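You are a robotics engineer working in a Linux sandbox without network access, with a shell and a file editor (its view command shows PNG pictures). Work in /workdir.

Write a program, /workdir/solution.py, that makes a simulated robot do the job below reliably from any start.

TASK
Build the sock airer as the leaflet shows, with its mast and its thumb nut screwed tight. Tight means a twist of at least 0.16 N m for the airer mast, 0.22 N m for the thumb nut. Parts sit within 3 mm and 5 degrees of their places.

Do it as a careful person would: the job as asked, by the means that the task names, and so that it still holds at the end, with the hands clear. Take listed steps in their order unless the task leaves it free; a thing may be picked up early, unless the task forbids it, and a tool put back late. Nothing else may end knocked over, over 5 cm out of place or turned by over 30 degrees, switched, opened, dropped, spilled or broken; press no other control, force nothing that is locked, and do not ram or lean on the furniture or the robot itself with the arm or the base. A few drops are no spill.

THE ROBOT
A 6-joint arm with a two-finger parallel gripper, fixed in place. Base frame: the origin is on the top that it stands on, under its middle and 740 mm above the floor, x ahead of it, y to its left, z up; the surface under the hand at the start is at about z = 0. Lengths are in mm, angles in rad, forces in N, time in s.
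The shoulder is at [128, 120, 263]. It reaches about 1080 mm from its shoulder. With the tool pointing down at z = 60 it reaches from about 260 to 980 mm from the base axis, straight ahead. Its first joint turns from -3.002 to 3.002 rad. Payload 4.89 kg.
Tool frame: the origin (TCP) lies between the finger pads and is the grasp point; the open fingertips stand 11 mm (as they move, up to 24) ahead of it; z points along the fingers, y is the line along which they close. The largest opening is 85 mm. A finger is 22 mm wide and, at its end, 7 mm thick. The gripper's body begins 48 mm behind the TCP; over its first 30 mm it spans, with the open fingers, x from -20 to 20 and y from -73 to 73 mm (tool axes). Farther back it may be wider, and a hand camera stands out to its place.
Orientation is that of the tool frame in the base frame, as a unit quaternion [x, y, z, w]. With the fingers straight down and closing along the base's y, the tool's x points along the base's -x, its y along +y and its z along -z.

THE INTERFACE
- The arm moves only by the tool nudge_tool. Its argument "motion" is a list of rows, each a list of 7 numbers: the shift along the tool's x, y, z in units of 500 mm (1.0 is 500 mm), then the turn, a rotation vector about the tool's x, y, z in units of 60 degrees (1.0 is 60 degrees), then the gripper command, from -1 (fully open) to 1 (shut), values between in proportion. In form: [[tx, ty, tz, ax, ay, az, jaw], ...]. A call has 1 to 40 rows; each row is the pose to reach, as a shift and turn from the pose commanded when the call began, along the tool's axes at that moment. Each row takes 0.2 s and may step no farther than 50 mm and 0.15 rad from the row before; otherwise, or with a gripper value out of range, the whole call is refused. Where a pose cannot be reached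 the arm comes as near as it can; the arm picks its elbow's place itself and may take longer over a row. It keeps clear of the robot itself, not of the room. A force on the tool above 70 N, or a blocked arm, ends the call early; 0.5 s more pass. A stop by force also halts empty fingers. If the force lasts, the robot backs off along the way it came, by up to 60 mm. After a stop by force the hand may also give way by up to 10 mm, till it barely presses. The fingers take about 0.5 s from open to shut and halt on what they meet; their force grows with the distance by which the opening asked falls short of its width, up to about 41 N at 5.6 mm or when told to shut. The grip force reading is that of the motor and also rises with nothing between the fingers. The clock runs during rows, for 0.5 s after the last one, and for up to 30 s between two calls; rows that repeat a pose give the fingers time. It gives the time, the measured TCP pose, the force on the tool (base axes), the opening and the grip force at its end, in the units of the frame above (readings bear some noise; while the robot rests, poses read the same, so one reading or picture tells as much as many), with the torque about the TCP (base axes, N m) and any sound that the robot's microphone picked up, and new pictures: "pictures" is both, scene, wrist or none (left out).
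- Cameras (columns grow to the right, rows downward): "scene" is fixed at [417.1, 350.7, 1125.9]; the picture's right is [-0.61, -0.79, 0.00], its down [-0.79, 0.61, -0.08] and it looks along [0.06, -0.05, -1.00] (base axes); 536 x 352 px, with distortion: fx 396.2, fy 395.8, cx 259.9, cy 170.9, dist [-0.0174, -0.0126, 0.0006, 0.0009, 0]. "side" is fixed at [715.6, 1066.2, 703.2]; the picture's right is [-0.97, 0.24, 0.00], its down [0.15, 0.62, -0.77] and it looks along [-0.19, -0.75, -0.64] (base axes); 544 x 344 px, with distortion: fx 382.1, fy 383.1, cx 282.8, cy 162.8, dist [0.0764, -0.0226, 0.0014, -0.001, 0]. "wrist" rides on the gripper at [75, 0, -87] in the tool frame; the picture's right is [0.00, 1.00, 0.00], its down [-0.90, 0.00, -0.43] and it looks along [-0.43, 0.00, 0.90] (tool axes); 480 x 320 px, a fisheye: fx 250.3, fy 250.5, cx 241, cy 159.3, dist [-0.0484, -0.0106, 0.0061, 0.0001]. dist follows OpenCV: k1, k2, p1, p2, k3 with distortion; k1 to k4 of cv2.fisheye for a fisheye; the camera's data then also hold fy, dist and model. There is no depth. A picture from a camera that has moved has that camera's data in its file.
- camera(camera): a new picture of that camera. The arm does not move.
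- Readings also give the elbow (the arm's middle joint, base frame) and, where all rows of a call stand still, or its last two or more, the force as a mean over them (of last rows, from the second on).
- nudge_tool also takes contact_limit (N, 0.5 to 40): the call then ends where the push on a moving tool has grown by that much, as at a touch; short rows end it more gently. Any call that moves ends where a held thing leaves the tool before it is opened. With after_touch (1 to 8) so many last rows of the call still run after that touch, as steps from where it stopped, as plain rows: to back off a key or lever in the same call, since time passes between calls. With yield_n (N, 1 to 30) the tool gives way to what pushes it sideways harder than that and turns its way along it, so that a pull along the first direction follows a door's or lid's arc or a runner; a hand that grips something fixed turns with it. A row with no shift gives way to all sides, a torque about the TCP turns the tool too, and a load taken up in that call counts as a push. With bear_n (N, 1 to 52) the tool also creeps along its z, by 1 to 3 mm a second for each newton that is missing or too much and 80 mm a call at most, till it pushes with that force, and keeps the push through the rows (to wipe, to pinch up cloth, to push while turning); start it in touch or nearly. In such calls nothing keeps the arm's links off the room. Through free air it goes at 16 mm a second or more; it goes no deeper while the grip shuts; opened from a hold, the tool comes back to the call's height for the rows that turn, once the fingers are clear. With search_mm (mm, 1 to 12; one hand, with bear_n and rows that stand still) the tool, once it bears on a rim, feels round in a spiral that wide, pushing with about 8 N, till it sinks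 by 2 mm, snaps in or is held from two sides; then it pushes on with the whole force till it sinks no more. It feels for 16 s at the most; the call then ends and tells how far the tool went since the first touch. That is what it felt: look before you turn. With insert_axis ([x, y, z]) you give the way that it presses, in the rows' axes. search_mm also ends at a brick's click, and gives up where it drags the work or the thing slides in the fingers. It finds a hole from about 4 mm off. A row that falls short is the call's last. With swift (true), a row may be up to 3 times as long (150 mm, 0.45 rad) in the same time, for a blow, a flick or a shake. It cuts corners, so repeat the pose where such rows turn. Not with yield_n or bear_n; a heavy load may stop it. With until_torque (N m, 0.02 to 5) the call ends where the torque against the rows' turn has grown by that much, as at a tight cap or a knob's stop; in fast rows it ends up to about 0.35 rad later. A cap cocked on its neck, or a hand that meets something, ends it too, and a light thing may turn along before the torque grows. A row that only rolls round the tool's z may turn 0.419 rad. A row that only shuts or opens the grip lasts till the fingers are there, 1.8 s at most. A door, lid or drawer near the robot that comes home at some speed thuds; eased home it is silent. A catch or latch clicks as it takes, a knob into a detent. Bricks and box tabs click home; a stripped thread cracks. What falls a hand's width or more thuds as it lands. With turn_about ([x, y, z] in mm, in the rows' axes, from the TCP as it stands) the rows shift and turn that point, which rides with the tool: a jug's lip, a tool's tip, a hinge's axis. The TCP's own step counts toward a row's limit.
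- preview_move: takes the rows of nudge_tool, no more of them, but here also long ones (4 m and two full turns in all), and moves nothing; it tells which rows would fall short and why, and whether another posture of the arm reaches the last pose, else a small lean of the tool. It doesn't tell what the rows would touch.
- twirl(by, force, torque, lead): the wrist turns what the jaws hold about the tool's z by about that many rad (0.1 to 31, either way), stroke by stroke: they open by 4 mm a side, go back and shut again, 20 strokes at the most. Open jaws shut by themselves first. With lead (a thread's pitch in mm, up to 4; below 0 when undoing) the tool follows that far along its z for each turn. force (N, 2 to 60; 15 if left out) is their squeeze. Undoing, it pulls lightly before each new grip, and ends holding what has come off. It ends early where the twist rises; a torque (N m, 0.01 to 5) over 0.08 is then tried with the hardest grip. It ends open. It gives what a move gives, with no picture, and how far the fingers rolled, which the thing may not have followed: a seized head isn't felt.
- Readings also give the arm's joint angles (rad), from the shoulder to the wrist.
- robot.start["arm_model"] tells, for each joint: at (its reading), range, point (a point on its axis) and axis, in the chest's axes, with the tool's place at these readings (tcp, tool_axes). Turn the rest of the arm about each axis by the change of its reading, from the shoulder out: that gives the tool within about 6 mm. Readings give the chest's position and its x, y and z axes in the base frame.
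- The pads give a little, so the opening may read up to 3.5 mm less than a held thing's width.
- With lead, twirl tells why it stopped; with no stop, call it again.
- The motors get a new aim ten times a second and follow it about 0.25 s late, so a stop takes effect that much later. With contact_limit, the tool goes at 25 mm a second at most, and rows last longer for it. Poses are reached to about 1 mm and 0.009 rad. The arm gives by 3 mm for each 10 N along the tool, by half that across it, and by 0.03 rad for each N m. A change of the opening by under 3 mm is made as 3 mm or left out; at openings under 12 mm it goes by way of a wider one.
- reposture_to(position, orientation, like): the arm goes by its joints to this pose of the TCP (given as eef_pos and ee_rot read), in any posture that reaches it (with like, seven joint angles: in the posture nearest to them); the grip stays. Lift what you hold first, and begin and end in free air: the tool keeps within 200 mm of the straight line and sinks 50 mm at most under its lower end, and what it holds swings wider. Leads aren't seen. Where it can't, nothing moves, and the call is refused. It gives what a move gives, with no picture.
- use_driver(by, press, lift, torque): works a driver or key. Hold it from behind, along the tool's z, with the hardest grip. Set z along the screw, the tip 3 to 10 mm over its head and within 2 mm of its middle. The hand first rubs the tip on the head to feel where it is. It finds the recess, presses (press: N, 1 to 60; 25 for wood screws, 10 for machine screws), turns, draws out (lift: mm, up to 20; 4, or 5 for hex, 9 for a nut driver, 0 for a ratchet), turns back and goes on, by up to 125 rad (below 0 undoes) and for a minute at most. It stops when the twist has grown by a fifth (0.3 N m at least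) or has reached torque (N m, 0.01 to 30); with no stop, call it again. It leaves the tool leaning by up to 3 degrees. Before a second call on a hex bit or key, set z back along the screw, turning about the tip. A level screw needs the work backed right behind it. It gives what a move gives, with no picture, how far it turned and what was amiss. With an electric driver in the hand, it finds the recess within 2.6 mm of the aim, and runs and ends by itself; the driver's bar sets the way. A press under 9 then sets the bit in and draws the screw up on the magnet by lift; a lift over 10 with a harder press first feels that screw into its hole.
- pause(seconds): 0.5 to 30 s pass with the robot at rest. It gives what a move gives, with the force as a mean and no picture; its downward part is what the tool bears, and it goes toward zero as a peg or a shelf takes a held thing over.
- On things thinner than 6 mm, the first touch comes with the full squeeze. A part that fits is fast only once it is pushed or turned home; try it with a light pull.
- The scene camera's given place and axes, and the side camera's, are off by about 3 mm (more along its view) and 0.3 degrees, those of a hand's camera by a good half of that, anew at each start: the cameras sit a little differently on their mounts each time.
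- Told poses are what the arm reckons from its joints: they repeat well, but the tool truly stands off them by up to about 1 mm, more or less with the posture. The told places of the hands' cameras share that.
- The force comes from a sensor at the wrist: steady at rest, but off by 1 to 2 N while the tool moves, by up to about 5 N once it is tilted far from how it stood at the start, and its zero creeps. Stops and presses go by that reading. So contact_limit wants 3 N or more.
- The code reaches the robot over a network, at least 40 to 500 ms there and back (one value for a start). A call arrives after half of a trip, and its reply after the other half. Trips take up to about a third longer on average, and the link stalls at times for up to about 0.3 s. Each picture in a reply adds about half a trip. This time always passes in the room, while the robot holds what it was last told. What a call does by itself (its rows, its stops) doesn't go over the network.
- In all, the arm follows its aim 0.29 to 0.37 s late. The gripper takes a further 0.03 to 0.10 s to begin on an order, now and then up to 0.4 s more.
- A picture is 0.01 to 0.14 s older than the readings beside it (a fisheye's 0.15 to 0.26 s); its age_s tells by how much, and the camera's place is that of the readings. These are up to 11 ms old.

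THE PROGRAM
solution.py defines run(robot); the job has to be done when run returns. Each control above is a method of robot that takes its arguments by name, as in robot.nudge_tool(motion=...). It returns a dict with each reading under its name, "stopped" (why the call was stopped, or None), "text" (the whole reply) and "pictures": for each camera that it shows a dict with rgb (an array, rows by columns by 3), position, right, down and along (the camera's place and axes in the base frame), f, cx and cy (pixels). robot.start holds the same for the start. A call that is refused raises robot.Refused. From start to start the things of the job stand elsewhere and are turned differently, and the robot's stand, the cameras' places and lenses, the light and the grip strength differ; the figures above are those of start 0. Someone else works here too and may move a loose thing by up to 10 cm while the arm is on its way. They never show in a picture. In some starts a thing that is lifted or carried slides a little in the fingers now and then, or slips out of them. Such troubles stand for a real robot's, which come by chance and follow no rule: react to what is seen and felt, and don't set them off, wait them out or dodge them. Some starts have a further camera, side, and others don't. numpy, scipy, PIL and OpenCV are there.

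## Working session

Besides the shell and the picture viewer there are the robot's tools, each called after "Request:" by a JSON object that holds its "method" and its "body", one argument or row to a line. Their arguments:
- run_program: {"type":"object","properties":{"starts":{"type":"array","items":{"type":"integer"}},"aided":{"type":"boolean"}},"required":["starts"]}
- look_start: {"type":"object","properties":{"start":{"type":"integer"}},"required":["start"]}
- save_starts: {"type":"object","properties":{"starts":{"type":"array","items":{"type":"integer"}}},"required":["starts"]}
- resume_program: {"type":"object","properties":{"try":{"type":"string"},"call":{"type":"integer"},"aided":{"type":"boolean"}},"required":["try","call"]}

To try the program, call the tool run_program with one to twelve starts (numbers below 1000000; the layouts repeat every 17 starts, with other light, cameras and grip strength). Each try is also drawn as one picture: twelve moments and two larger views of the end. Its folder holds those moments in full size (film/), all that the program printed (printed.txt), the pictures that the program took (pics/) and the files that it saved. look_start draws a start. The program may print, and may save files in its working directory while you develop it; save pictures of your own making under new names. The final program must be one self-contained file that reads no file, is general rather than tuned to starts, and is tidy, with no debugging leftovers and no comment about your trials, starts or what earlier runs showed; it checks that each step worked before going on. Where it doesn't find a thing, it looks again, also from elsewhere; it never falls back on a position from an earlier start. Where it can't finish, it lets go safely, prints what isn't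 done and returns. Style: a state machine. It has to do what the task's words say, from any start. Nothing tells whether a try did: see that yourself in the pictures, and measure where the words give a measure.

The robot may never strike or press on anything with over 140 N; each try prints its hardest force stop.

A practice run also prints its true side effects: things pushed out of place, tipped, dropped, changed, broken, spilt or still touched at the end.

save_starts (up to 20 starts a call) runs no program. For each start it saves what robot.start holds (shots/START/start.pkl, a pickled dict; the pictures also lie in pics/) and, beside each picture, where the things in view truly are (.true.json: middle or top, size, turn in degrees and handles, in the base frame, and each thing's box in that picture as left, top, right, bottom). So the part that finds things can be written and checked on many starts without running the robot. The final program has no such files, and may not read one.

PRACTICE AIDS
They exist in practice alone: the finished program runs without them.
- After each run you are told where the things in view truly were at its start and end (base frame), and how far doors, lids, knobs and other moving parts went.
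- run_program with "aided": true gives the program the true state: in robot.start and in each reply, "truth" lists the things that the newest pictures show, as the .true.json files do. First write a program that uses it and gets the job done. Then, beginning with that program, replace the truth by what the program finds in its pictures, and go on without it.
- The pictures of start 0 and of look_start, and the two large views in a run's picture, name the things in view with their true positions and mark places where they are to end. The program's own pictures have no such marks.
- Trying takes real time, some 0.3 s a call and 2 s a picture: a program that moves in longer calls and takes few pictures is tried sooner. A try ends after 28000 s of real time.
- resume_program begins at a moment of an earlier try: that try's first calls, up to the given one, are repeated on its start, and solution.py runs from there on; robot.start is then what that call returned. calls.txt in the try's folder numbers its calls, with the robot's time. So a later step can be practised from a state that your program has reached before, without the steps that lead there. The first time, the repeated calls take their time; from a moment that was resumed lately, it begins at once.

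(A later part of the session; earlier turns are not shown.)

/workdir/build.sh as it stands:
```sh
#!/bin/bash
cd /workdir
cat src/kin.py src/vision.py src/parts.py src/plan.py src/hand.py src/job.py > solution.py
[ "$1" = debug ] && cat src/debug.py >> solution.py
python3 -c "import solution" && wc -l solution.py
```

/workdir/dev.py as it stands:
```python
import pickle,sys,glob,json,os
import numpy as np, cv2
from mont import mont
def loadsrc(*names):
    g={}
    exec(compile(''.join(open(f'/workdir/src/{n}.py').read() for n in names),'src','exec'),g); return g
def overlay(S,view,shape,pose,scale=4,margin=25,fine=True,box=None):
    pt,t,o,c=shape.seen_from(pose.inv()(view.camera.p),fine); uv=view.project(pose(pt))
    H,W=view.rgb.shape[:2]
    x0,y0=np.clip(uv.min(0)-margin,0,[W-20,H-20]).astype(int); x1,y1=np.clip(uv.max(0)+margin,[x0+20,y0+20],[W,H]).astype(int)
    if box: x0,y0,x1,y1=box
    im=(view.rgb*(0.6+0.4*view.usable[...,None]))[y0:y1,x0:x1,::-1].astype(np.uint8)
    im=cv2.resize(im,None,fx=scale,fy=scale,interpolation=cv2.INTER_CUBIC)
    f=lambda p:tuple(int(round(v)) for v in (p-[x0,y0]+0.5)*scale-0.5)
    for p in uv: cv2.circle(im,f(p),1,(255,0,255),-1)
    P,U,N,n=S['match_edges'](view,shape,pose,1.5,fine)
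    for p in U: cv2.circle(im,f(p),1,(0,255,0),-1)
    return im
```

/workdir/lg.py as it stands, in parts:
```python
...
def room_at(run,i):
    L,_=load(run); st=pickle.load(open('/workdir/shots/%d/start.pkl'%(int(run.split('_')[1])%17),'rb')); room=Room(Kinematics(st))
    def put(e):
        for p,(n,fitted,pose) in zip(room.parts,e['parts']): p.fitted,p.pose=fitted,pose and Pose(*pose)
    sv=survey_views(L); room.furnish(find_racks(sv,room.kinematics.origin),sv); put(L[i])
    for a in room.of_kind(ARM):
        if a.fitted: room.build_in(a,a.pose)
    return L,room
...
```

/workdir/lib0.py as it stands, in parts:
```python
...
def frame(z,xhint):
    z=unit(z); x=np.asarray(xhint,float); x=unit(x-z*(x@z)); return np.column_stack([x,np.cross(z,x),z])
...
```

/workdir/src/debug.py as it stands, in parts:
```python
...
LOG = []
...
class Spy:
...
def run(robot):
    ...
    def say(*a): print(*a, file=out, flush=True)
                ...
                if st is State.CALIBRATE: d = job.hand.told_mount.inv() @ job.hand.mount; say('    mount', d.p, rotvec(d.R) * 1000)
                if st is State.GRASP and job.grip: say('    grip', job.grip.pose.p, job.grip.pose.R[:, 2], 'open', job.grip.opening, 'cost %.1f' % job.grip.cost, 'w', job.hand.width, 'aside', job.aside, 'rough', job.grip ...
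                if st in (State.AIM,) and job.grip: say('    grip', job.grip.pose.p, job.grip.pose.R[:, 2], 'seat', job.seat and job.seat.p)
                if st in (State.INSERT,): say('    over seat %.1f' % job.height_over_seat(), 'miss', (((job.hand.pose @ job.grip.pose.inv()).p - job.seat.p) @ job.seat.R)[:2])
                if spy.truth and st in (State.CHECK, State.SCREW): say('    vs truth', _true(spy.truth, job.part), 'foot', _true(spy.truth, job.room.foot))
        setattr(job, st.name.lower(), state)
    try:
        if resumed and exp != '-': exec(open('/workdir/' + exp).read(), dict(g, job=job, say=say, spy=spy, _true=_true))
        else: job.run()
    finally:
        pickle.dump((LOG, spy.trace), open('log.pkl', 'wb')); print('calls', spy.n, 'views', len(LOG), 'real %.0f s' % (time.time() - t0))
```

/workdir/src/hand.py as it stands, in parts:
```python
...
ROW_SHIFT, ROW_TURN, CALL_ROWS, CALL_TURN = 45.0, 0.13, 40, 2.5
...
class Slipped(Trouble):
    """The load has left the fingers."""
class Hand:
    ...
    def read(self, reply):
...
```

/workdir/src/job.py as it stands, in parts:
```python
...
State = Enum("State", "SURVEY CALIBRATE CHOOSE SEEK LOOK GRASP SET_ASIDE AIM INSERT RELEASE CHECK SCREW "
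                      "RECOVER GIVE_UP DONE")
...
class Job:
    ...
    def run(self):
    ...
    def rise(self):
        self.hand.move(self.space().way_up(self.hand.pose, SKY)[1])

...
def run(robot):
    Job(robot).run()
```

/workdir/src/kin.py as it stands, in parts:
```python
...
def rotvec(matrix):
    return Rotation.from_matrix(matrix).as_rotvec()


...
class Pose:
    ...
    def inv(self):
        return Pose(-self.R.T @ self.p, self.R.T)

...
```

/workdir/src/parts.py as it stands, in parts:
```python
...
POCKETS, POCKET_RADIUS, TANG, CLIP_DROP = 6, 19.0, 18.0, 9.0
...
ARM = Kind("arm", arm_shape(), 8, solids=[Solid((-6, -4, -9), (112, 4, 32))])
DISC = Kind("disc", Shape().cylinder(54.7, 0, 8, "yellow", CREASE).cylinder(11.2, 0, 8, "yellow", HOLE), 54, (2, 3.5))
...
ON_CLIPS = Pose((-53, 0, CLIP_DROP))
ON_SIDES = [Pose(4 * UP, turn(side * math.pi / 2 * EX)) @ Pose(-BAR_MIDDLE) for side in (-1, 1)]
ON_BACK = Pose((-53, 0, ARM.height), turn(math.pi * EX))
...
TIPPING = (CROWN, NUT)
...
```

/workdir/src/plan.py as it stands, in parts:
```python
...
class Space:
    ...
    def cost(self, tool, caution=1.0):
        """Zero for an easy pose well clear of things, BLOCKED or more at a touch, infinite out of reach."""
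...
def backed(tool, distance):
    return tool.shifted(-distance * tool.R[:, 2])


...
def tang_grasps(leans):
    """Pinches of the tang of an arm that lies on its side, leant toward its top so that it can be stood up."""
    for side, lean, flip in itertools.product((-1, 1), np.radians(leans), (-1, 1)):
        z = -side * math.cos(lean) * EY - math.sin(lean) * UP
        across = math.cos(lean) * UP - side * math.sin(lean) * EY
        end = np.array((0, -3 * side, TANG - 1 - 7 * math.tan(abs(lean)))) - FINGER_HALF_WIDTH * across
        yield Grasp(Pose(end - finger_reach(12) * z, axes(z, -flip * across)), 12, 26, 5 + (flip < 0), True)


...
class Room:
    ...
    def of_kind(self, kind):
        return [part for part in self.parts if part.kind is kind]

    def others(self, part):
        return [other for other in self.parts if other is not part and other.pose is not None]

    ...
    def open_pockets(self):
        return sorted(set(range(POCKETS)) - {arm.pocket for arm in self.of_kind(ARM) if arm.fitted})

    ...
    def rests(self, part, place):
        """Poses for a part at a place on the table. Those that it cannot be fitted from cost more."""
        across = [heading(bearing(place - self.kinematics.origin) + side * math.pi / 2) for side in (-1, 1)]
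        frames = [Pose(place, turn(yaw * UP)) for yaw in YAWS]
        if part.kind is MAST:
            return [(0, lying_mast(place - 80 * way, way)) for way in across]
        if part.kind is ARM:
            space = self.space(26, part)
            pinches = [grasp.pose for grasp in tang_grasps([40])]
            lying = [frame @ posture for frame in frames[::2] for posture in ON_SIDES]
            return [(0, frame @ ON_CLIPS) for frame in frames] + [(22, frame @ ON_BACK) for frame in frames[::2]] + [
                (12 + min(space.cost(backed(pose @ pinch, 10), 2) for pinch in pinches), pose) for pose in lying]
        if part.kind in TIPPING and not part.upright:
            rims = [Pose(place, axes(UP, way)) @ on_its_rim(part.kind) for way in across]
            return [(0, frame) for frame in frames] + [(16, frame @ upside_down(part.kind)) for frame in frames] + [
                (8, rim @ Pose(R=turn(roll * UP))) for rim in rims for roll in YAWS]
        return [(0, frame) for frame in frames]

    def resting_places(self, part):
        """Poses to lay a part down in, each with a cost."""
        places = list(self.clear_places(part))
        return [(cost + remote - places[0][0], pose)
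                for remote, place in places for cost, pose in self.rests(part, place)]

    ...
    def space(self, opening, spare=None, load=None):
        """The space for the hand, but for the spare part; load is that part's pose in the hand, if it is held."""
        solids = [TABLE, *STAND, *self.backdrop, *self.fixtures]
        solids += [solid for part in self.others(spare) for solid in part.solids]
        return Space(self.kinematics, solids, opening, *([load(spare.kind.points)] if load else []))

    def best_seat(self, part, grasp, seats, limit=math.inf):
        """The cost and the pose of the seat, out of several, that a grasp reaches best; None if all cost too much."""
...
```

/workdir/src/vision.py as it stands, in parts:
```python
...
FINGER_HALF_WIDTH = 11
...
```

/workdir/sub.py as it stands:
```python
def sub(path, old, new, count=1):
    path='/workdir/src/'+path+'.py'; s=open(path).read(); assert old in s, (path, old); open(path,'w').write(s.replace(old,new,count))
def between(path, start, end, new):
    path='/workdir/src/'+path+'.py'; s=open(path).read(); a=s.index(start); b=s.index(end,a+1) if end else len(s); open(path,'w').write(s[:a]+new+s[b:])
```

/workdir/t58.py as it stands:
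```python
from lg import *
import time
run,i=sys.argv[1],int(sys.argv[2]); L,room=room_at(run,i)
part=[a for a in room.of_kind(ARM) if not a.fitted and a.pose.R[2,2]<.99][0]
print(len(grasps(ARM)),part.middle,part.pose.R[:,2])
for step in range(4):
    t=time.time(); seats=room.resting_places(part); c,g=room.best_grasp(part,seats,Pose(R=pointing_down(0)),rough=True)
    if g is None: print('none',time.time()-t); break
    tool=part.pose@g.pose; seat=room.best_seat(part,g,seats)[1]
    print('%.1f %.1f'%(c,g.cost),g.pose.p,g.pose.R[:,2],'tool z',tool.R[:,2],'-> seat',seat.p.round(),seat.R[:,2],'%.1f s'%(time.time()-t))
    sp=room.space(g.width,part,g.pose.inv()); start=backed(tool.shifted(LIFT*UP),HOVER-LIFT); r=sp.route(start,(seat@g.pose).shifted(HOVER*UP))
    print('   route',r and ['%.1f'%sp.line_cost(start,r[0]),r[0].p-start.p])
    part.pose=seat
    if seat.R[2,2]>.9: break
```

```bash
cd /workdir && cat > t61.py <<'EOF'
from lg import *
L,room=room_at('40_71',118)
part=[a for a in room.of_kind(ARM) if not a.fitted][0]
seats=room.resting_places(part)
for pose in [p for c,p in seats if p.R[2,2]<-.9][:12:3]:
    part.pose=pose; seats2=room.resting_places(part)
    for g in tang_grasps((-20,-45,-55)):
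        tool=pose@g.pose
        if tool.R[2,2]>-0.4: continue
        s=room.space(26,part); c,seat=room.best_seat(part,g,seats2)
        print(g.cost,tool.R[2].round(1),'%.1f %.1f'%(s.cost(tool),room.space(8,part).cost(tool)),'seat %.1f'%c,seat.R[2].round(1))
print(sorted(round(c,1) for c,p in seats2 if abs(p.R[2,1])>.9)[:12])
EOF
python3 t61.py
```

```text
6 [-0.7  0.  -0.7] 0.0 0.0 seat 22.0 [ 0.  0. -1.]
5 [ 0.7  0.  -0.7] 0.0 0.0 seat 22.0 [ 0.  0. -1.]
6 [-0.6  0.  -0.8] 0.0 0.0 seat 22.0 [ 0.  0. -1.]
5 [ 0.6  0.  -0.8] 0.0 0.0 seat 22.0 [ 0.  0. -1.]
6 [-0.7  0.  -0.7] 50.0 50.0 seat 22.0 [ 0.  0. -1.]
5 [ 0.7  0.  -0.7] 50.0 50.0 seat 22.0 [ 0.  0. -1.]
6 [-0.6  0.  -0.8] 50.0 50.0 seat 22.0 [ 0.  0. -1.]
5 [ 0.6  0.  -0.8] 50.0 50.0 seat 22.0 [ 0.  0. -1.]
6 [-0.7  0.  -0.7] 0.0 0.0 seat 22.0 [ 0.  0. -1.]
5 [ 0.7  0.  -0.7] 0.0 0.0 seat 22.0 [ 0.  0. -1.]
6 [-0.6  0.  -0.8] 0.0 0.0 seat 22.0 [ 0.  0. -1.]
5 [ 0.6  0.  -0.8] 0.0 0.0 seat 22.0 [ 0.  0. -1.]
6 [-0.7  0.  -0.7] 0.3 0.3 seat 22.0 [ 0.  0. -1.]
5 [ 0.7  0.  -0.7] 0.0 0.0 seat 22.0 [ 0.  0. -1.]
6 [-0.6  0.  -0.8] 0.0 0.0 seat 22.0 [ 0.  0. -1.]
5 [ 0.6  0.  -0.8] 0.0 0.0 seat 22.0 [ 0.  0. -1.]
6 [-0.7  0.  -0.7] 500.0 500.0 seat 22.0 [ 0.  0. -1.]
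5 [ 0.7  0.  -0.7] 500.0 500.0 seat 22.0 [ 0.  0. -1.]
6 [-0.6  0.  -0.8] 404.7 404.7 seat 22.0 [ 0.  0. -1.]
5 [ 0.6  0.  -0.8] 404.7 404.7 seat 22.0 [ 0.  0. -1.]
6 [-0.7  0.  -0.7] 0.0 0.0 seat 22.0 [ 0.  0. -1.]
5 [ 0.7  0.  -0.7] 0.0 0.0 seat 22.0 [ 0.  0. -1.]
6 [-0.6  0.  -0.8] 0.0 0.0 seat 22.0 [ 0.  0. -1.]
5 [ 0.6  0.  -0.8] 0.0 0.0 seat 22.0 [ 0.  0. -1.]
6 [-0.7  0.  -0.7] 0.0 0.0 seat 22.0 [ 0.  0. -1.]
5 [ 0.7  0.  -0.7] 0.0 0.0 seat 22.0 [ 0.  0. -1.]
6 [-0.6  0.  -0.8] 0.0 0.0 seat 22.0 [ 0.  0. -1.]
5 [ 0.6  0.  -0.8] 0.0 0.0 seat 22.0 [ 0.  0. -1.]
6 [-0.7  0.  -0.7] 0.0 0.0 seat 22.0 [ 0.  0. -1.]
5 [ 0.7  0.  -0.7] 0.0 0.0 seat 22.0 [ 0.  0. -1.]
6 [-0.6  0.  -0.8] 0.0 0.0 seat 22.0 [ 0.  0. -1.]
5 [ 0.6  0.  -0.8] 0.0 0.0 seat 22.0 [ 0.  0. -1.]
[np.float64(12.0), np.float64(12.0), np.float64(12.0), np.float64(12.0), np.float64(12.0), np.float64(12.0), np.float64(12.0), np.float64(12.0), np.float64(12.0), np.float64(12.0), np.float64(12.0), np.float64(12.0)]
```

```bash
cd /workdir && cat > p21.py <<'EOF'
from sub import *
sub('plan','''        end = np.array((0, -3 * side, TANG - 1 - 7 * math.tan(abs(lean)))) - FINGER_HALF_WIDTH * across
''','''        corner = np.array((0, -3 * side, TANG - 1 - 7 * math.tan(lean % (math.pi / 2))))
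        end = corner - math.copysign(FINGER_HALF_WIDTH, lean) * across
''')
sub('plan','''"""Pinches of the tang of an arm that lies on its side, leant toward its top so that it can be stood up."""''','''"""Slanting pinches of an arm's tang, which can roll it from its back to its side, or from there onto its clips."""''')
between('plan','''            space = self.space(26, part)
''','''        if part.kind in TIPPING and not part.upright:''','''            space = self.space(26, part)
            lying = [(cost, frame @ posture, lean) for frame in frames[::2]
                     for cost, posture, lean in ((10, ON_SIDES[0], 40), (10, ON_SIDES[1], 40), (20, ON_BACK, -45))]
            return [(0, frame @ ON_CLIPS) for frame in frames] + [
                (cost + min(space.cost(backed(pose @ pinch.pose, 10), 2) for pinch in tang_grasps([lean])), pose)
                for cost, pose, lean in lying]
''')
EOF
python3 p21.py; python3 t58.py 40_71 118
```

```text
3376 [650.87 122.14  11.02] [ 0.   -0.01 -1.  ]
36.4 9.1 [ -6.13 -14.27  -9.7 ] [0.5  0.33 0.8 ] tool z [ 0.48  0.36 -0.8 ] -> seat [450. 537.  32.] [ 0. -0. -1.] 3.0 s
   route ['0.0', array([-88.69, -88.69, 209.05])]
15.8 5.0 [  0.   -21.75   0.81] [0.   0.71 0.71] tool z [ 0.   -0.71 -0.71] -> seat [508. 595.   4.] [ 0.87 -0.5   0.  ] 12.4 s
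   route ['0.0', array([0., 0., 0.])]
6.9 5.0 [  0.   -22.46  18.13] [ 0.    0.77 -0.64] tool z [-0.56  0.32 -0.77] -> seat [549. 563.   9.] [0. 0. 1.] 1.1 s
   route ['0.0', array([0., 0., 0.])]
```

```bash
cd /workdir && cat > e5.py <<'EOF'
# practice only: let parts go during the carry, then see how the recovery does
import os, builtins
hand,room=job.hand,job.room
rng=np.random.default_rng(int.from_bytes(os.urandom(4),'little'))
P=eval(open('/workdir/drop.txt').read())
aim0,choose0,nudge0=job.aim,job.choose,hand.nudge
seen=set(); open_=[]
def where(part):
    t=[]
    for cam in ('scene','wrist'):
        spy.camera(camera=cam); t+=[x for x in spy.truth or [] if x['name'].endswith(part.kind.name)]
    known=[o.pose((53,0,11)) for o in room.others(part) if o.kind is part.kind]
    t=[x for x in t if all(np.linalg.norm(k-x['centre'])>14 for k in known)]
    if not t: return 'unseen'
    x=t[0]; c=np.array(x['centre']); return 'r %.0f z %.0f tilt %d frame %s'%(math.hypot(*(c-room.foot.pose.p)[:2]),c[2],x['tilt'],room.frame.inv()(c)[:2].round())
def aim():
    part=job.part
    if part in seen or rng.random()>=P.get(part.kind.name,0): seen.add(part); return aim0()
    seen.add(part); R=rng.uniform(*P['R'])
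    def nudge(poses,**o):
        d=[math.hypot(*(p.p-room.foot.pose.p)[:2]) for p in poses]
        if min(d)>R and len(poses)==CALL_ROWS: return nudge0(poses,**o)
        k=next((i for i,x in enumerate(d) if x<=R and i>2),len(d)-1); k=max(k-1,0)
        op=min(85,hand.width+25); steps=[hand.pose.inv()@p for p in poses[:k+2]]
        rows=[[*s.p/500,*rotvec(s.R)/(math.pi/3),1.0 if i<k else 1-2*op/85] for i,s in enumerate(steps)]; rows+=[rows[-1]]
        hand.least_width=0; hand.opening=op; hand.read(spy.nudge_tool(motion=np.array(rows).tolist())); spy.pause(seconds=2)
        msg='DROP %s at r %.0f z %.0f arms %d view %d -> %s'%(part.kind.name,d[k],poses[k].p[2],6-len(room.open_pockets()),len(LOG),where(part))
        say('  '+msg); open_.append((part,msg,spy.n)); raise Slipped('test')
    hand.nudge=nudge
    try: return aim0()
    finally: hand.nudge=nudge0
def choose():
    for item in list(open_):
        if item[0].fitted: say('  OUTCOME ok',item[0].troubles,item[1]); open_.remove(item)
    if all(p.fitted for p in room.parts if P.get(p.kind.name)): return State.DONE
    return choose0()
def give_up():
    part=job.part; job.missing=None; job.vain_searches=0; job.vain_places=[]
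    item=[i for i in open_ if i[0] is part]; say('  OUTCOME FAIL',part.troubles,item[0][1] if item else part.kind.name,'| call',item and item[0][2],'| now',where(part))
    if item: open_.remove(item[0])
    if hand.holding or part.kind not in (ARM,DISC): return State.DONE
    room.parts.remove(part); job.rise(); return State.CHOOSE
job.aim,job.choose,job.give_up=aim,choose,give_up
run.__globals__['print']=lambda *a,**k: builtins.print(*a,**k) if (k or a[0]=='calls') else None
job.run()
EOF
python3 - <<'EOF'
from sub import *
sub('debug',"""        else: job.run()""","""        elif not resumed and open('/workdir/inject.txt').read().strip(): exec(open('/workdir/' + open('/workdir/inject.txt').read().strip()).read(), dict(g, job=job, say=say, spy=spy, _true=_true))
        else: job.run()""")
EOF
echo "dict(dish=0.5,mast=0.5,crown=0.6,arm=0.4,disc=1,nut=1,R=(30,200))" > drop.txt; echo e5.py > inject.txt; ./build.sh debug
```

```text
2007 solution.py
```

Request:
{"method": "run_program", "body": {
  "starts": [0,1,2,3,4,5,6,7],
  "aided": true
}}

```text
start 0: the program ran to its end; ended at 1916 s after 852 calls; force stops 0; side effects: none; picture: runs/041_start0/film.png
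truly, at the start (base frame, mm): airer foot middle [574.0, 160.0, 25.0], turned 113.0 degrees; drip dish middle [551.0, 427.0, 11.0], turned 46.0 degrees; slotted crown middle [884.0, 554.0, 12.0], turned 68.0 degrees; airer arm middle [844.0, 397.0, 34.0], turned -45.0 degrees; airer arm middle [814.0, 367.0, 34.0], turned -45.0 degrees; airer arm middle [784.0, 337.0, 34.0], turned -45.0 degrees; airer arm middle [476.0, 29.0, 34.0], turned -45.0 degrees; airer arm middle [446.0, -1.0, 34.0], turned -45.0 degrees; airer arm middle [416.0, -30.0, 34.0], turned -45.0 degrees; locking disc middle [310.0, 128.0, 12.0], turned -159.0 degrees; airer mast middle [363.0, 299.0, 15.0], turned -7.0 degrees; thumb nut middle [238.0, -44.0, 13.0], turned 174.0 degrees; wool rinse flask cap middle [476.0, -295.0, 177.0], turned -133.0 degrees; wool rinse flask middle [476.0, -295.0, 93.0], turned -133.0 degrees; sock airer leaflet middle [782.0, 66.0, 133.0], turned -134.0 degrees; washing line carton middle [384.0, -389.0, 40.0], turned -133.0 degrees
truly, at the end (base frame, mm): airer foot middle [574.0, 160.0, 25.0], turned 113.0 degrees; drip dish middle [574.0, 160.0, 25.0], turned 45.0 degrees; slotted crown middle [574.0, 160.0, 184.0], turned 92.0 degrees; airer arm middle [513.0, 122.0, 187.0], turned -148.0 degrees; airer arm middle [571.0, 232.0, 187.0], turned 92.0 degrees; airer arm middle [638.0, 127.0, 187.0], turned -28.0 degrees; airer arm middle [635.0, 199.0, 187.0], turned 32.0 degrees; airer arm middle [577.0, 88.0, 187.0], turned -88.0 degrees; airer arm middle [510.0, 193.0, 187.0], turned 152.0 degrees; locking disc middle [574.0, 161.0, 214.0], turned -177.0 degrees; airer mast middle [574.0, 160.0, 134.0], turned 86.0 degrees; thumb nut middle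 [505.0, 536.0, 17.0], turned -130.0 degrees
calls 852 views 208 real 1588 s

start 1: the program ran to its end; ended at 1637 s after 732 calls; force stops 0; side effects: none; picture: runs/041_start1/film.png
truly, at the start (base frame, mm): airer foot middle [375.0, -539.0, 25.0], turned 80.0 degrees; drip dish middle [134.0, -429.0, 11.0], turned 65.0 degrees; slotted crown middle [215.0, -232.0, 12.0], turned 44.0 degrees; airer arm middle [416.0, -223.0, 34.0], turned 0.0 degrees; airer arm middle [416.0, -265.0, 34.0], turned 0.0 degrees; airer arm middle [416.0, -307.0, 34.0], turned 0.0 degrees; airer arm middle [416.0, -743.0, 34.0], turned 0.0 degrees; airer arm middle [416.0, -785.0, 34.0], turned 0.0 degrees; airer arm middle [416.0, -827.0, 34.0], turned 0.0 degrees; locking disc middle [233.0, -797.0, 12.0], turned 64.0 degrees; airer mast middle [91.0, -688.0, 15.0], turned -94.0 degrees; thumb nut middle [206.0, -566.0, 13.0], turned -15.0 degrees
truly, at the end (base frame, mm): airer foot middle [374.0, -539.0, 25.0], turned 80.0 degrees; drip dish middle [374.0, -539.0, 25.0], turned 64.0 degrees; slotted crown middle [375.0, -539.0, 183.0], turned 17.0 degrees; airer arm middle [359.0, -609.0, 186.0], turned -103.0 degrees; airer arm middle [427.0, -588.0, 187.0], turned -43.0 degrees; airer arm middle [322.0, -489.0, 187.0], turned 137.0 degrees; airer arm middle [443.0, -518.0, 187.0], turned 17.0 degrees; airer arm middle [306.0, -560.0, 187.0], turned -163.0 degrees; airer arm middle [391.0, -469.0, 187.0], turned 77.0 degrees; locking disc middle [355.0, -635.0, 209.0], turned 58.0 degrees; airer mast middle [374.0, -539.0, 133.0], turned 11.0 degrees; thumb nut middle [114.0, -405.0, 17.0], turned 99.0 degrees
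calls 732 views 183 real 1341 s

start 2: the program ran to its end; ended at 1515 s after 579 calls; force stops 0; side effects: none; picture: runs/041_start2/film.png
truly, at the start (base frame, mm): airer foot middle [681.0, 213.0, 25.0], turned 77.0 degrees; drip dish middle [439.0, 309.0, 11.0], turned -110.0 degrees; slotted crown middle [713.0, 552.0, 12.0], turned -4.0 degrees; airer arm middle [879.0, 361.0, 34.0], turned -45.0 degrees; airer arm middle [849.0, 332.0, 34.0], turned -45.0 degrees; airer arm middle [820.0, 302.0, 34.0], turned -45.0 degrees; airer arm middle [511.0, -6.0, 34.0], turned -45.0 degrees; airer arm middle [482.0, -36.0, 34.0], turned -45.0 degrees; airer arm middle [452.0, -66.0, 34.0], turned -45.0 degrees; locking disc middle [618.0, 44.0, 4.0], turned -134.0 degrees; airer mast middle [457.0, 98.0, 15.0], turned -136.0 degrees; thumb nut middle [337.0, 205.0, 13.0], turned -46.0 degrees; wool rinse flask cap middle [512.0, -330.0, 177.0], turned -133.0 degrees; wool rinse flask middle [512.0, -330.0, 93.0], turned -133.0 degrees; washing line carton middle [419.0, -424.0, 40.0], turned -133.0 degrees; sock airer leaflet middle [807.0, 3.0, 133.0], turned -134.0 degrees
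truly, at the end (base frame, mm): airer foot middle [681.0, 213.0, 25.0], turned 77.0 degrees; drip dish middle [682.0, 212.0, 25.0], turned -111.0 degrees; slotted crown middle [681.0, 213.0, 183.0], turned 103.0 degrees; airer arm middle [750.0, 192.0, 189.0], turned -17.0 degrees; airer arm middle [697.0, 142.0, 189.0], turned -77.0 degrees; airer arm middle [612.0, 234.0, 189.0], turned 163.0 degrees; airer arm middle [665.0, 283.0, 189.0], turned 103.0 degrees; airer arm middle [628.0, 164.0, 189.0], turned -137.0 degrees; airer arm middle [734.0, 262.0, 189.0], turned 43.0 degrees; locking disc middle [681.0, 213.0, 213.0], turned -82.0 degrees; airer mast middle [681.0, 213.0, 133.0], turned -29.0 degrees; thumb nut middle [681.0, 213.0, 230.0], turned -50.0 degrees; sock airer leaflet middle [807.0, 3.0, 133.0], turned -134.0 degrees
calls 579 views 158 real 1346 s

start 3: the program ran to its end; ended at 630 s after 248 calls; force stops 0; side effects: none; picture: runs/041_start3/film.png
truly, at the start (base frame, mm): airer foot middle [578.0, 169.0, 25.0], turned 142.0 degrees; drip dish middle [524.0, 424.0, 11.0], turned -123.0 degrees; slotted crown middle [390.0, 191.0, 12.0], turned -49.0 degrees; airer arm middle [773.0, 326.0, 34.0], turned -45.0 degrees; airer arm middle [743.0, 296.0, 34.0], turned -45.0 degrees; airer arm middle [714.0, 266.0, 34.0], turned -45.0 degrees; airer arm middle [405.0, -42.0, 34.0], turned -45.0 degrees; airer arm middle [375.0, -71.0, 34.0], turned -45.0 degrees; airer arm middle [346.0, -101.0, 34.0], turned -45.0 degrees; locking disc middle [486.0, 21.0, 4.0], turned -89.0 degrees; airer mast middle [416.0, 103.0, 15.0], turned 50.0 degrees; thumb nut middle [227.0, 191.0, 13.0], turned 47.0 degrees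; sock airer leaflet middle [698.0, -22.0, 133.0], turned -136.0 degrees; wool rinse flask cap middle [405.0, -366.0, 177.0], turned -133.0 degrees
truly, at the end (base frame, mm): airer foot middle [578.0, 169.0, 25.0], turned 142.0 degrees; drip dish middle [579.0, 169.0, 25.0], turned -123.0 degrees; slotted crown middle [390.0, 191.0, 12.0], turned -49.0 degrees; airer arm middle [773.0, 326.0, 34.0], turned -45.0 degrees; airer arm middle [743.0, 296.0, 34.0], turned -45.0 degrees; airer arm middle [714.0, 266.0, 34.0], turned -45.0 degrees; airer arm middle [405.0, -42.0, 34.0], turned -45.0 degrees; airer arm middle [375.0, -71.0, 34.0], turned -45.0 degrees; airer arm middle [346.0, -101.0, 34.0], turned -45.0 degrees; locking disc middle [487.0, 20.0, 4.0], turned -89.0 degrees; airer mast middle [513.0, 48.0, 16.0], turned 105.0 degrees; thumb nut middle [227.0, 191.0, 13.0], turned 47.0 degrees; wool rinse flask middle [405.0, -366.0, 93.0], turned -133.0 degrees
calls 248 views 99 real 444 s

start 4: the program ran to its end; ended at 1856 s after 741 calls; force stops 0; side effects: none; picture: runs/041_start4/film.png
truly, at the start (base frame, mm): airer foot middle [631.0, 98.0, 25.0], turned 51.0 degrees; drip dish middle [541.0, 335.0, 11.0], turned -128.0 degrees; slotted crown middle [699.0, 560.0, 12.0], turned -84.0 degrees; airer arm middle [914.0, 326.0, 34.0], turned -45.0 degrees; airer arm middle [885.0, 296.0, 34.0], turned -45.0 degrees; airer arm middle [855.0, 266.0, 34.0], turned -45.0 degrees; airer arm middle [547.0, -42.0, 34.0], turned -45.0 degrees; airer arm middle [517.0, -72.0, 34.0], turned -45.0 degrees; airer arm middle [487.0, -101.0, 34.0], turned -45.0 degrees; locking disc middle [387.0, 225.0, 4.0], turned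 41.0 degrees; airer mast middle [486.0, -235.0, 15.0], turned -157.0 degrees; thumb nut middle [344.0, -138.0, 13.0], turned 87.0 degrees; sock airer leaflet middle [810.0, -67.0, 133.0], turned -136.0 degrees; wool rinse flask cap middle [547.0, -366.0, 177.0], turned -133.0 degrees
truly, at the end (base frame, mm): airer foot middle [631.0, 98.0, 25.0], turned 51.0 degrees; drip dish middle [631.0, 98.0, 25.0], turned -130.0 degrees; slotted crown middle [631.0, 98.0, 183.0], turned 153.0 degrees; airer arm middle [692.0, 137.0, 189.0], turned 33.0 degrees; airer arm middle [570.0, 60.0, 189.0], turned -148.0 degrees; airer arm middle [634.0, 26.0, 189.0], turned -87.0 degrees; airer arm middle [628.0, 170.0, 189.0], turned 93.0 degrees; airer arm middle [567.0, 132.0, 189.0], turned 152.0 degrees; airer arm middle [695.0, 65.0, 189.0], turned -27.0 degrees; locking disc middle [631.0, 98.0, 213.0], turned 36.0 degrees; airer mast middle [631.0, 98.0, 134.0], turned 41.0 degrees; thumb nut middle [631.0, 98.0, 230.0], turned -145.0 degrees; sock airer leaflet middle [810.0, -67.0, 133.0], turned -136.0 degrees
calls 741 views 197 real 1683 s

start 5: the program ran to its end; ended at 1963 s after 743 calls; force stops 0; side effects: none; picture: runs/041_start5/film.png
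truly, at the start (base frame, mm): airer foot middle [486.0, 242.0, 25.0], turned -40.0 degrees; drip dish middle [675.0, 151.0, 11.0], turned 143.0 degrees; slotted crown middle [545.0, 395.0, 12.0], turned 16.0 degrees; airer arm middle [879.0, 291.0, 34.0], turned -45.0 degrees; airer arm middle [849.0, 261.0, 34.0], turned -45.0 degrees; airer arm middle [820.0, 231.0, 34.0], turned -45.0 degrees; airer arm middle [511.0, -77.0, 34.0], turned -45.0 degrees; airer arm middle [482.0, -107.0, 34.0], turned -45.0 degrees; airer arm middle [452.0, -136.0, 34.0], turned -45.0 degrees; locking disc middle [369.0, 143.0, 4.0], turned 71.0 degrees; airer mast middle [558.0, 28.0, 15.0], turned -66.0 degrees; thumb nut middle [389.0, -175.0, 13.0], turned -52.0 degrees; sock airer leaflet middle [790.0, -79.0, 133.0], turned -134.0 degrees
truly, at the end (base frame, mm): airer foot middle [536.0, 260.0, 25.0], turned -40.0 degrees; drip dish middle [536.0, 260.0, 25.0], turned 145.0 degrees; slotted crown middle [536.0, 259.0, 183.0], turned -23.0 degrees; airer arm middle [602.0, 230.0, 189.0], turned -24.0 degrees; airer arm middle [544.0, 188.0, 189.0], turned -84.0 degrees; airer arm middle [470.0, 289.0, 189.0], turned 156.0 degrees; airer arm middle [478.0, 217.0, 189.0], turned -144.0 degrees; airer arm middle [595.0, 302.0, 189.0], turned 36.0 degrees; airer arm middle [529.0, 331.0, 189.0], turned 96.0 degrees; locking disc middle [535.0, 259.0, 213.0], turned -8.0 degrees; airer mast middle [536.0, 260.0, 133.0], turned 33.0 degrees; thumb nut middle [536.0, 260.0, 230.0], turned 81.0 degrees
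calls 743 views 218 real 1780 s

start 6: the program ran to its end; ended at 1514 s after 636 calls; force stops 0; side effects: none; picture: runs/041_start6/film.png
truly, at the start (base frame, mm): airer foot middle [509.0, -264.0, 25.0], turned -179.0 degrees; drip dish middle [693.0, -219.0, 11.0], turned -177.0 degrees; slotted crown middle [604.0, -419.0, 12.0], turned 96.0 degrees; airer arm middle [877.0, -416.0, 34.0], turned -90.0 degrees; airer arm middle [835.0, -416.0, 34.0], turned -90.0 degrees; airer arm middle [793.0, -416.0, 34.0], turned -90.0 degrees; airer arm middle [357.0, -416.0, 34.0], turned -90.0 degrees; airer arm middle [315.0, -416.0, 34.0], turned -90.0 degrees; airer arm middle [273.0, -416.0, 34.0], turned -90.0 degrees; locking disc middle [184.0, -265.0, 8.0], turned -13.0 degrees; airer mast middle [358.0, -106.0, 15.0], turned -86.0 degrees; thumb nut middle [140.0, -410.0, 13.0], turned -146.0 degrees; sock airer leaflet middle [643.0, -604.0, 133.0], turned 175.0 degrees
truly, at the end (base frame, mm): airer foot middle [509.0, -264.0, 25.0], turned -179.0 degrees; drip dish middle [508.0, -264.0, 25.0], turned -175.0 degrees; slotted crown middle [508.0, -264.0, 183.0], turned -135.0 degrees; airer arm middle [559.0, -213.0, 187.0], turned 45.0 degrees; airer arm middle [578.0, -283.0, 187.0], turned -15.0 degrees; airer arm middle [439.0, -245.0, 187.0], turned 165.0 degrees; airer arm middle [457.0, -315.0, 187.0], turned -135.0 degrees; airer arm middle [490.0, -195.0, 187.0], turned 105.0 degrees; airer arm middle [527.0, -334.0, 187.0], turned -75.0 degrees; locking disc middle [592.0, -150.0, 4.0], turned -14.0 degrees; airer mast middle [509.0, -264.0, 133.0], turned -32.0 degrees; thumb nut middle [697.0, -496.0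, 17.0], turned 154.0 degrees; sock airer leaflet middle [643.0, -605.0, 133.0], turned 175.0 degrees; sock clip pot cap middle [1042.0, -637.0, 52.0], turned 178.0 degrees; sock clip pot middle [1042.0, -637.0, 28.0], turned 178.0 degrees
calls 636 views 170 real 1213 s

start 7: the program ran to its end; ended at 916 s after 362 calls; force stops 0; side effects: none; picture: runs/041_start7/film.png
truly, at the start (base frame, mm): airer foot middle [492.0, 301.0, 25.0], turned -106.0 degrees; drip dish middle [598.0, 512.0, 11.0], turned -90.0 degrees; slotted crown middle [933.0, 536.0, 12.0], turned -97.0 degrees; airer arm middle [844.0, 397.0, 34.0], turned -45.0 degrees; airer arm middle [814.0, 367.0, 34.0], turned -45.0 degrees; airer arm middle [784.0, 337.0, 34.0], turned -45.0 degrees; airer arm middle [476.0, 29.0, 34.0], turned -45.0 degrees; airer arm middle [446.0, -1.0, 34.0], turned -45.0 degrees; airer arm middle [416.0, -30.0, 34.0], turned -45.0 degrees; locking disc middle [646.0, 225.0, 4.0], turned -166.0 degrees; airer mast middle [375.0, -131.0, 15.0], turned -160.0 degrees; thumb nut middle [366.0, 184.0, 21.0], turned -141.0 degrees; wool rinse flask cap middle [476.0, -295.0, 177.0], turned -133.0 degrees; wool rinse flask middle [476.0, -295.0, 93.0], turned -133.0 degrees; washing line carton middle [384.0, -389.0, 40.0], turned -133.0 degrees; sock airer leaflet middle [780.0, 70.0, 133.0], turned -134.0 degrees
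truly, at the end (base frame, mm): airer foot middle [492.0, 301.0, 25.0], turned -106.0 degrees; drip dish middle [491.0, 301.0, 25.0], turned -90.0 degrees; slotted crown middle [492.0, 302.0, 183.0], turned -103.0 degrees; airer arm middle [508.0, 372.0, 189.0], turned 77.0 degrees; airer arm middle [544.0, 252.0, 189.0], turned -43.0 degrees; airer arm middle [561.0, 323.0, 189.0], turned 17.0 degrees; airer arm middle [422.0, 281.0, 189.0], turned -163.0 degrees; airer arm middle [439.0, 351.0, 189.0], turned 137.0 degrees; airer arm middle [475.0, 231.0, 189.0], turned -103.0 degrees; locking disc middle [492.0, 301.0, 213.0], turned -140.0 degrees; airer mast middle [492.0, 301.0, 133.0], turned 70.0 degrees; thumb nut middle [492.0, 301.0, 230.0], turned 112.0 degrees; sock airer leaflet middle [780.0, 70.0, 133.0], turned -134.0 degrees
calls 362 views 85 real 1006 s
```

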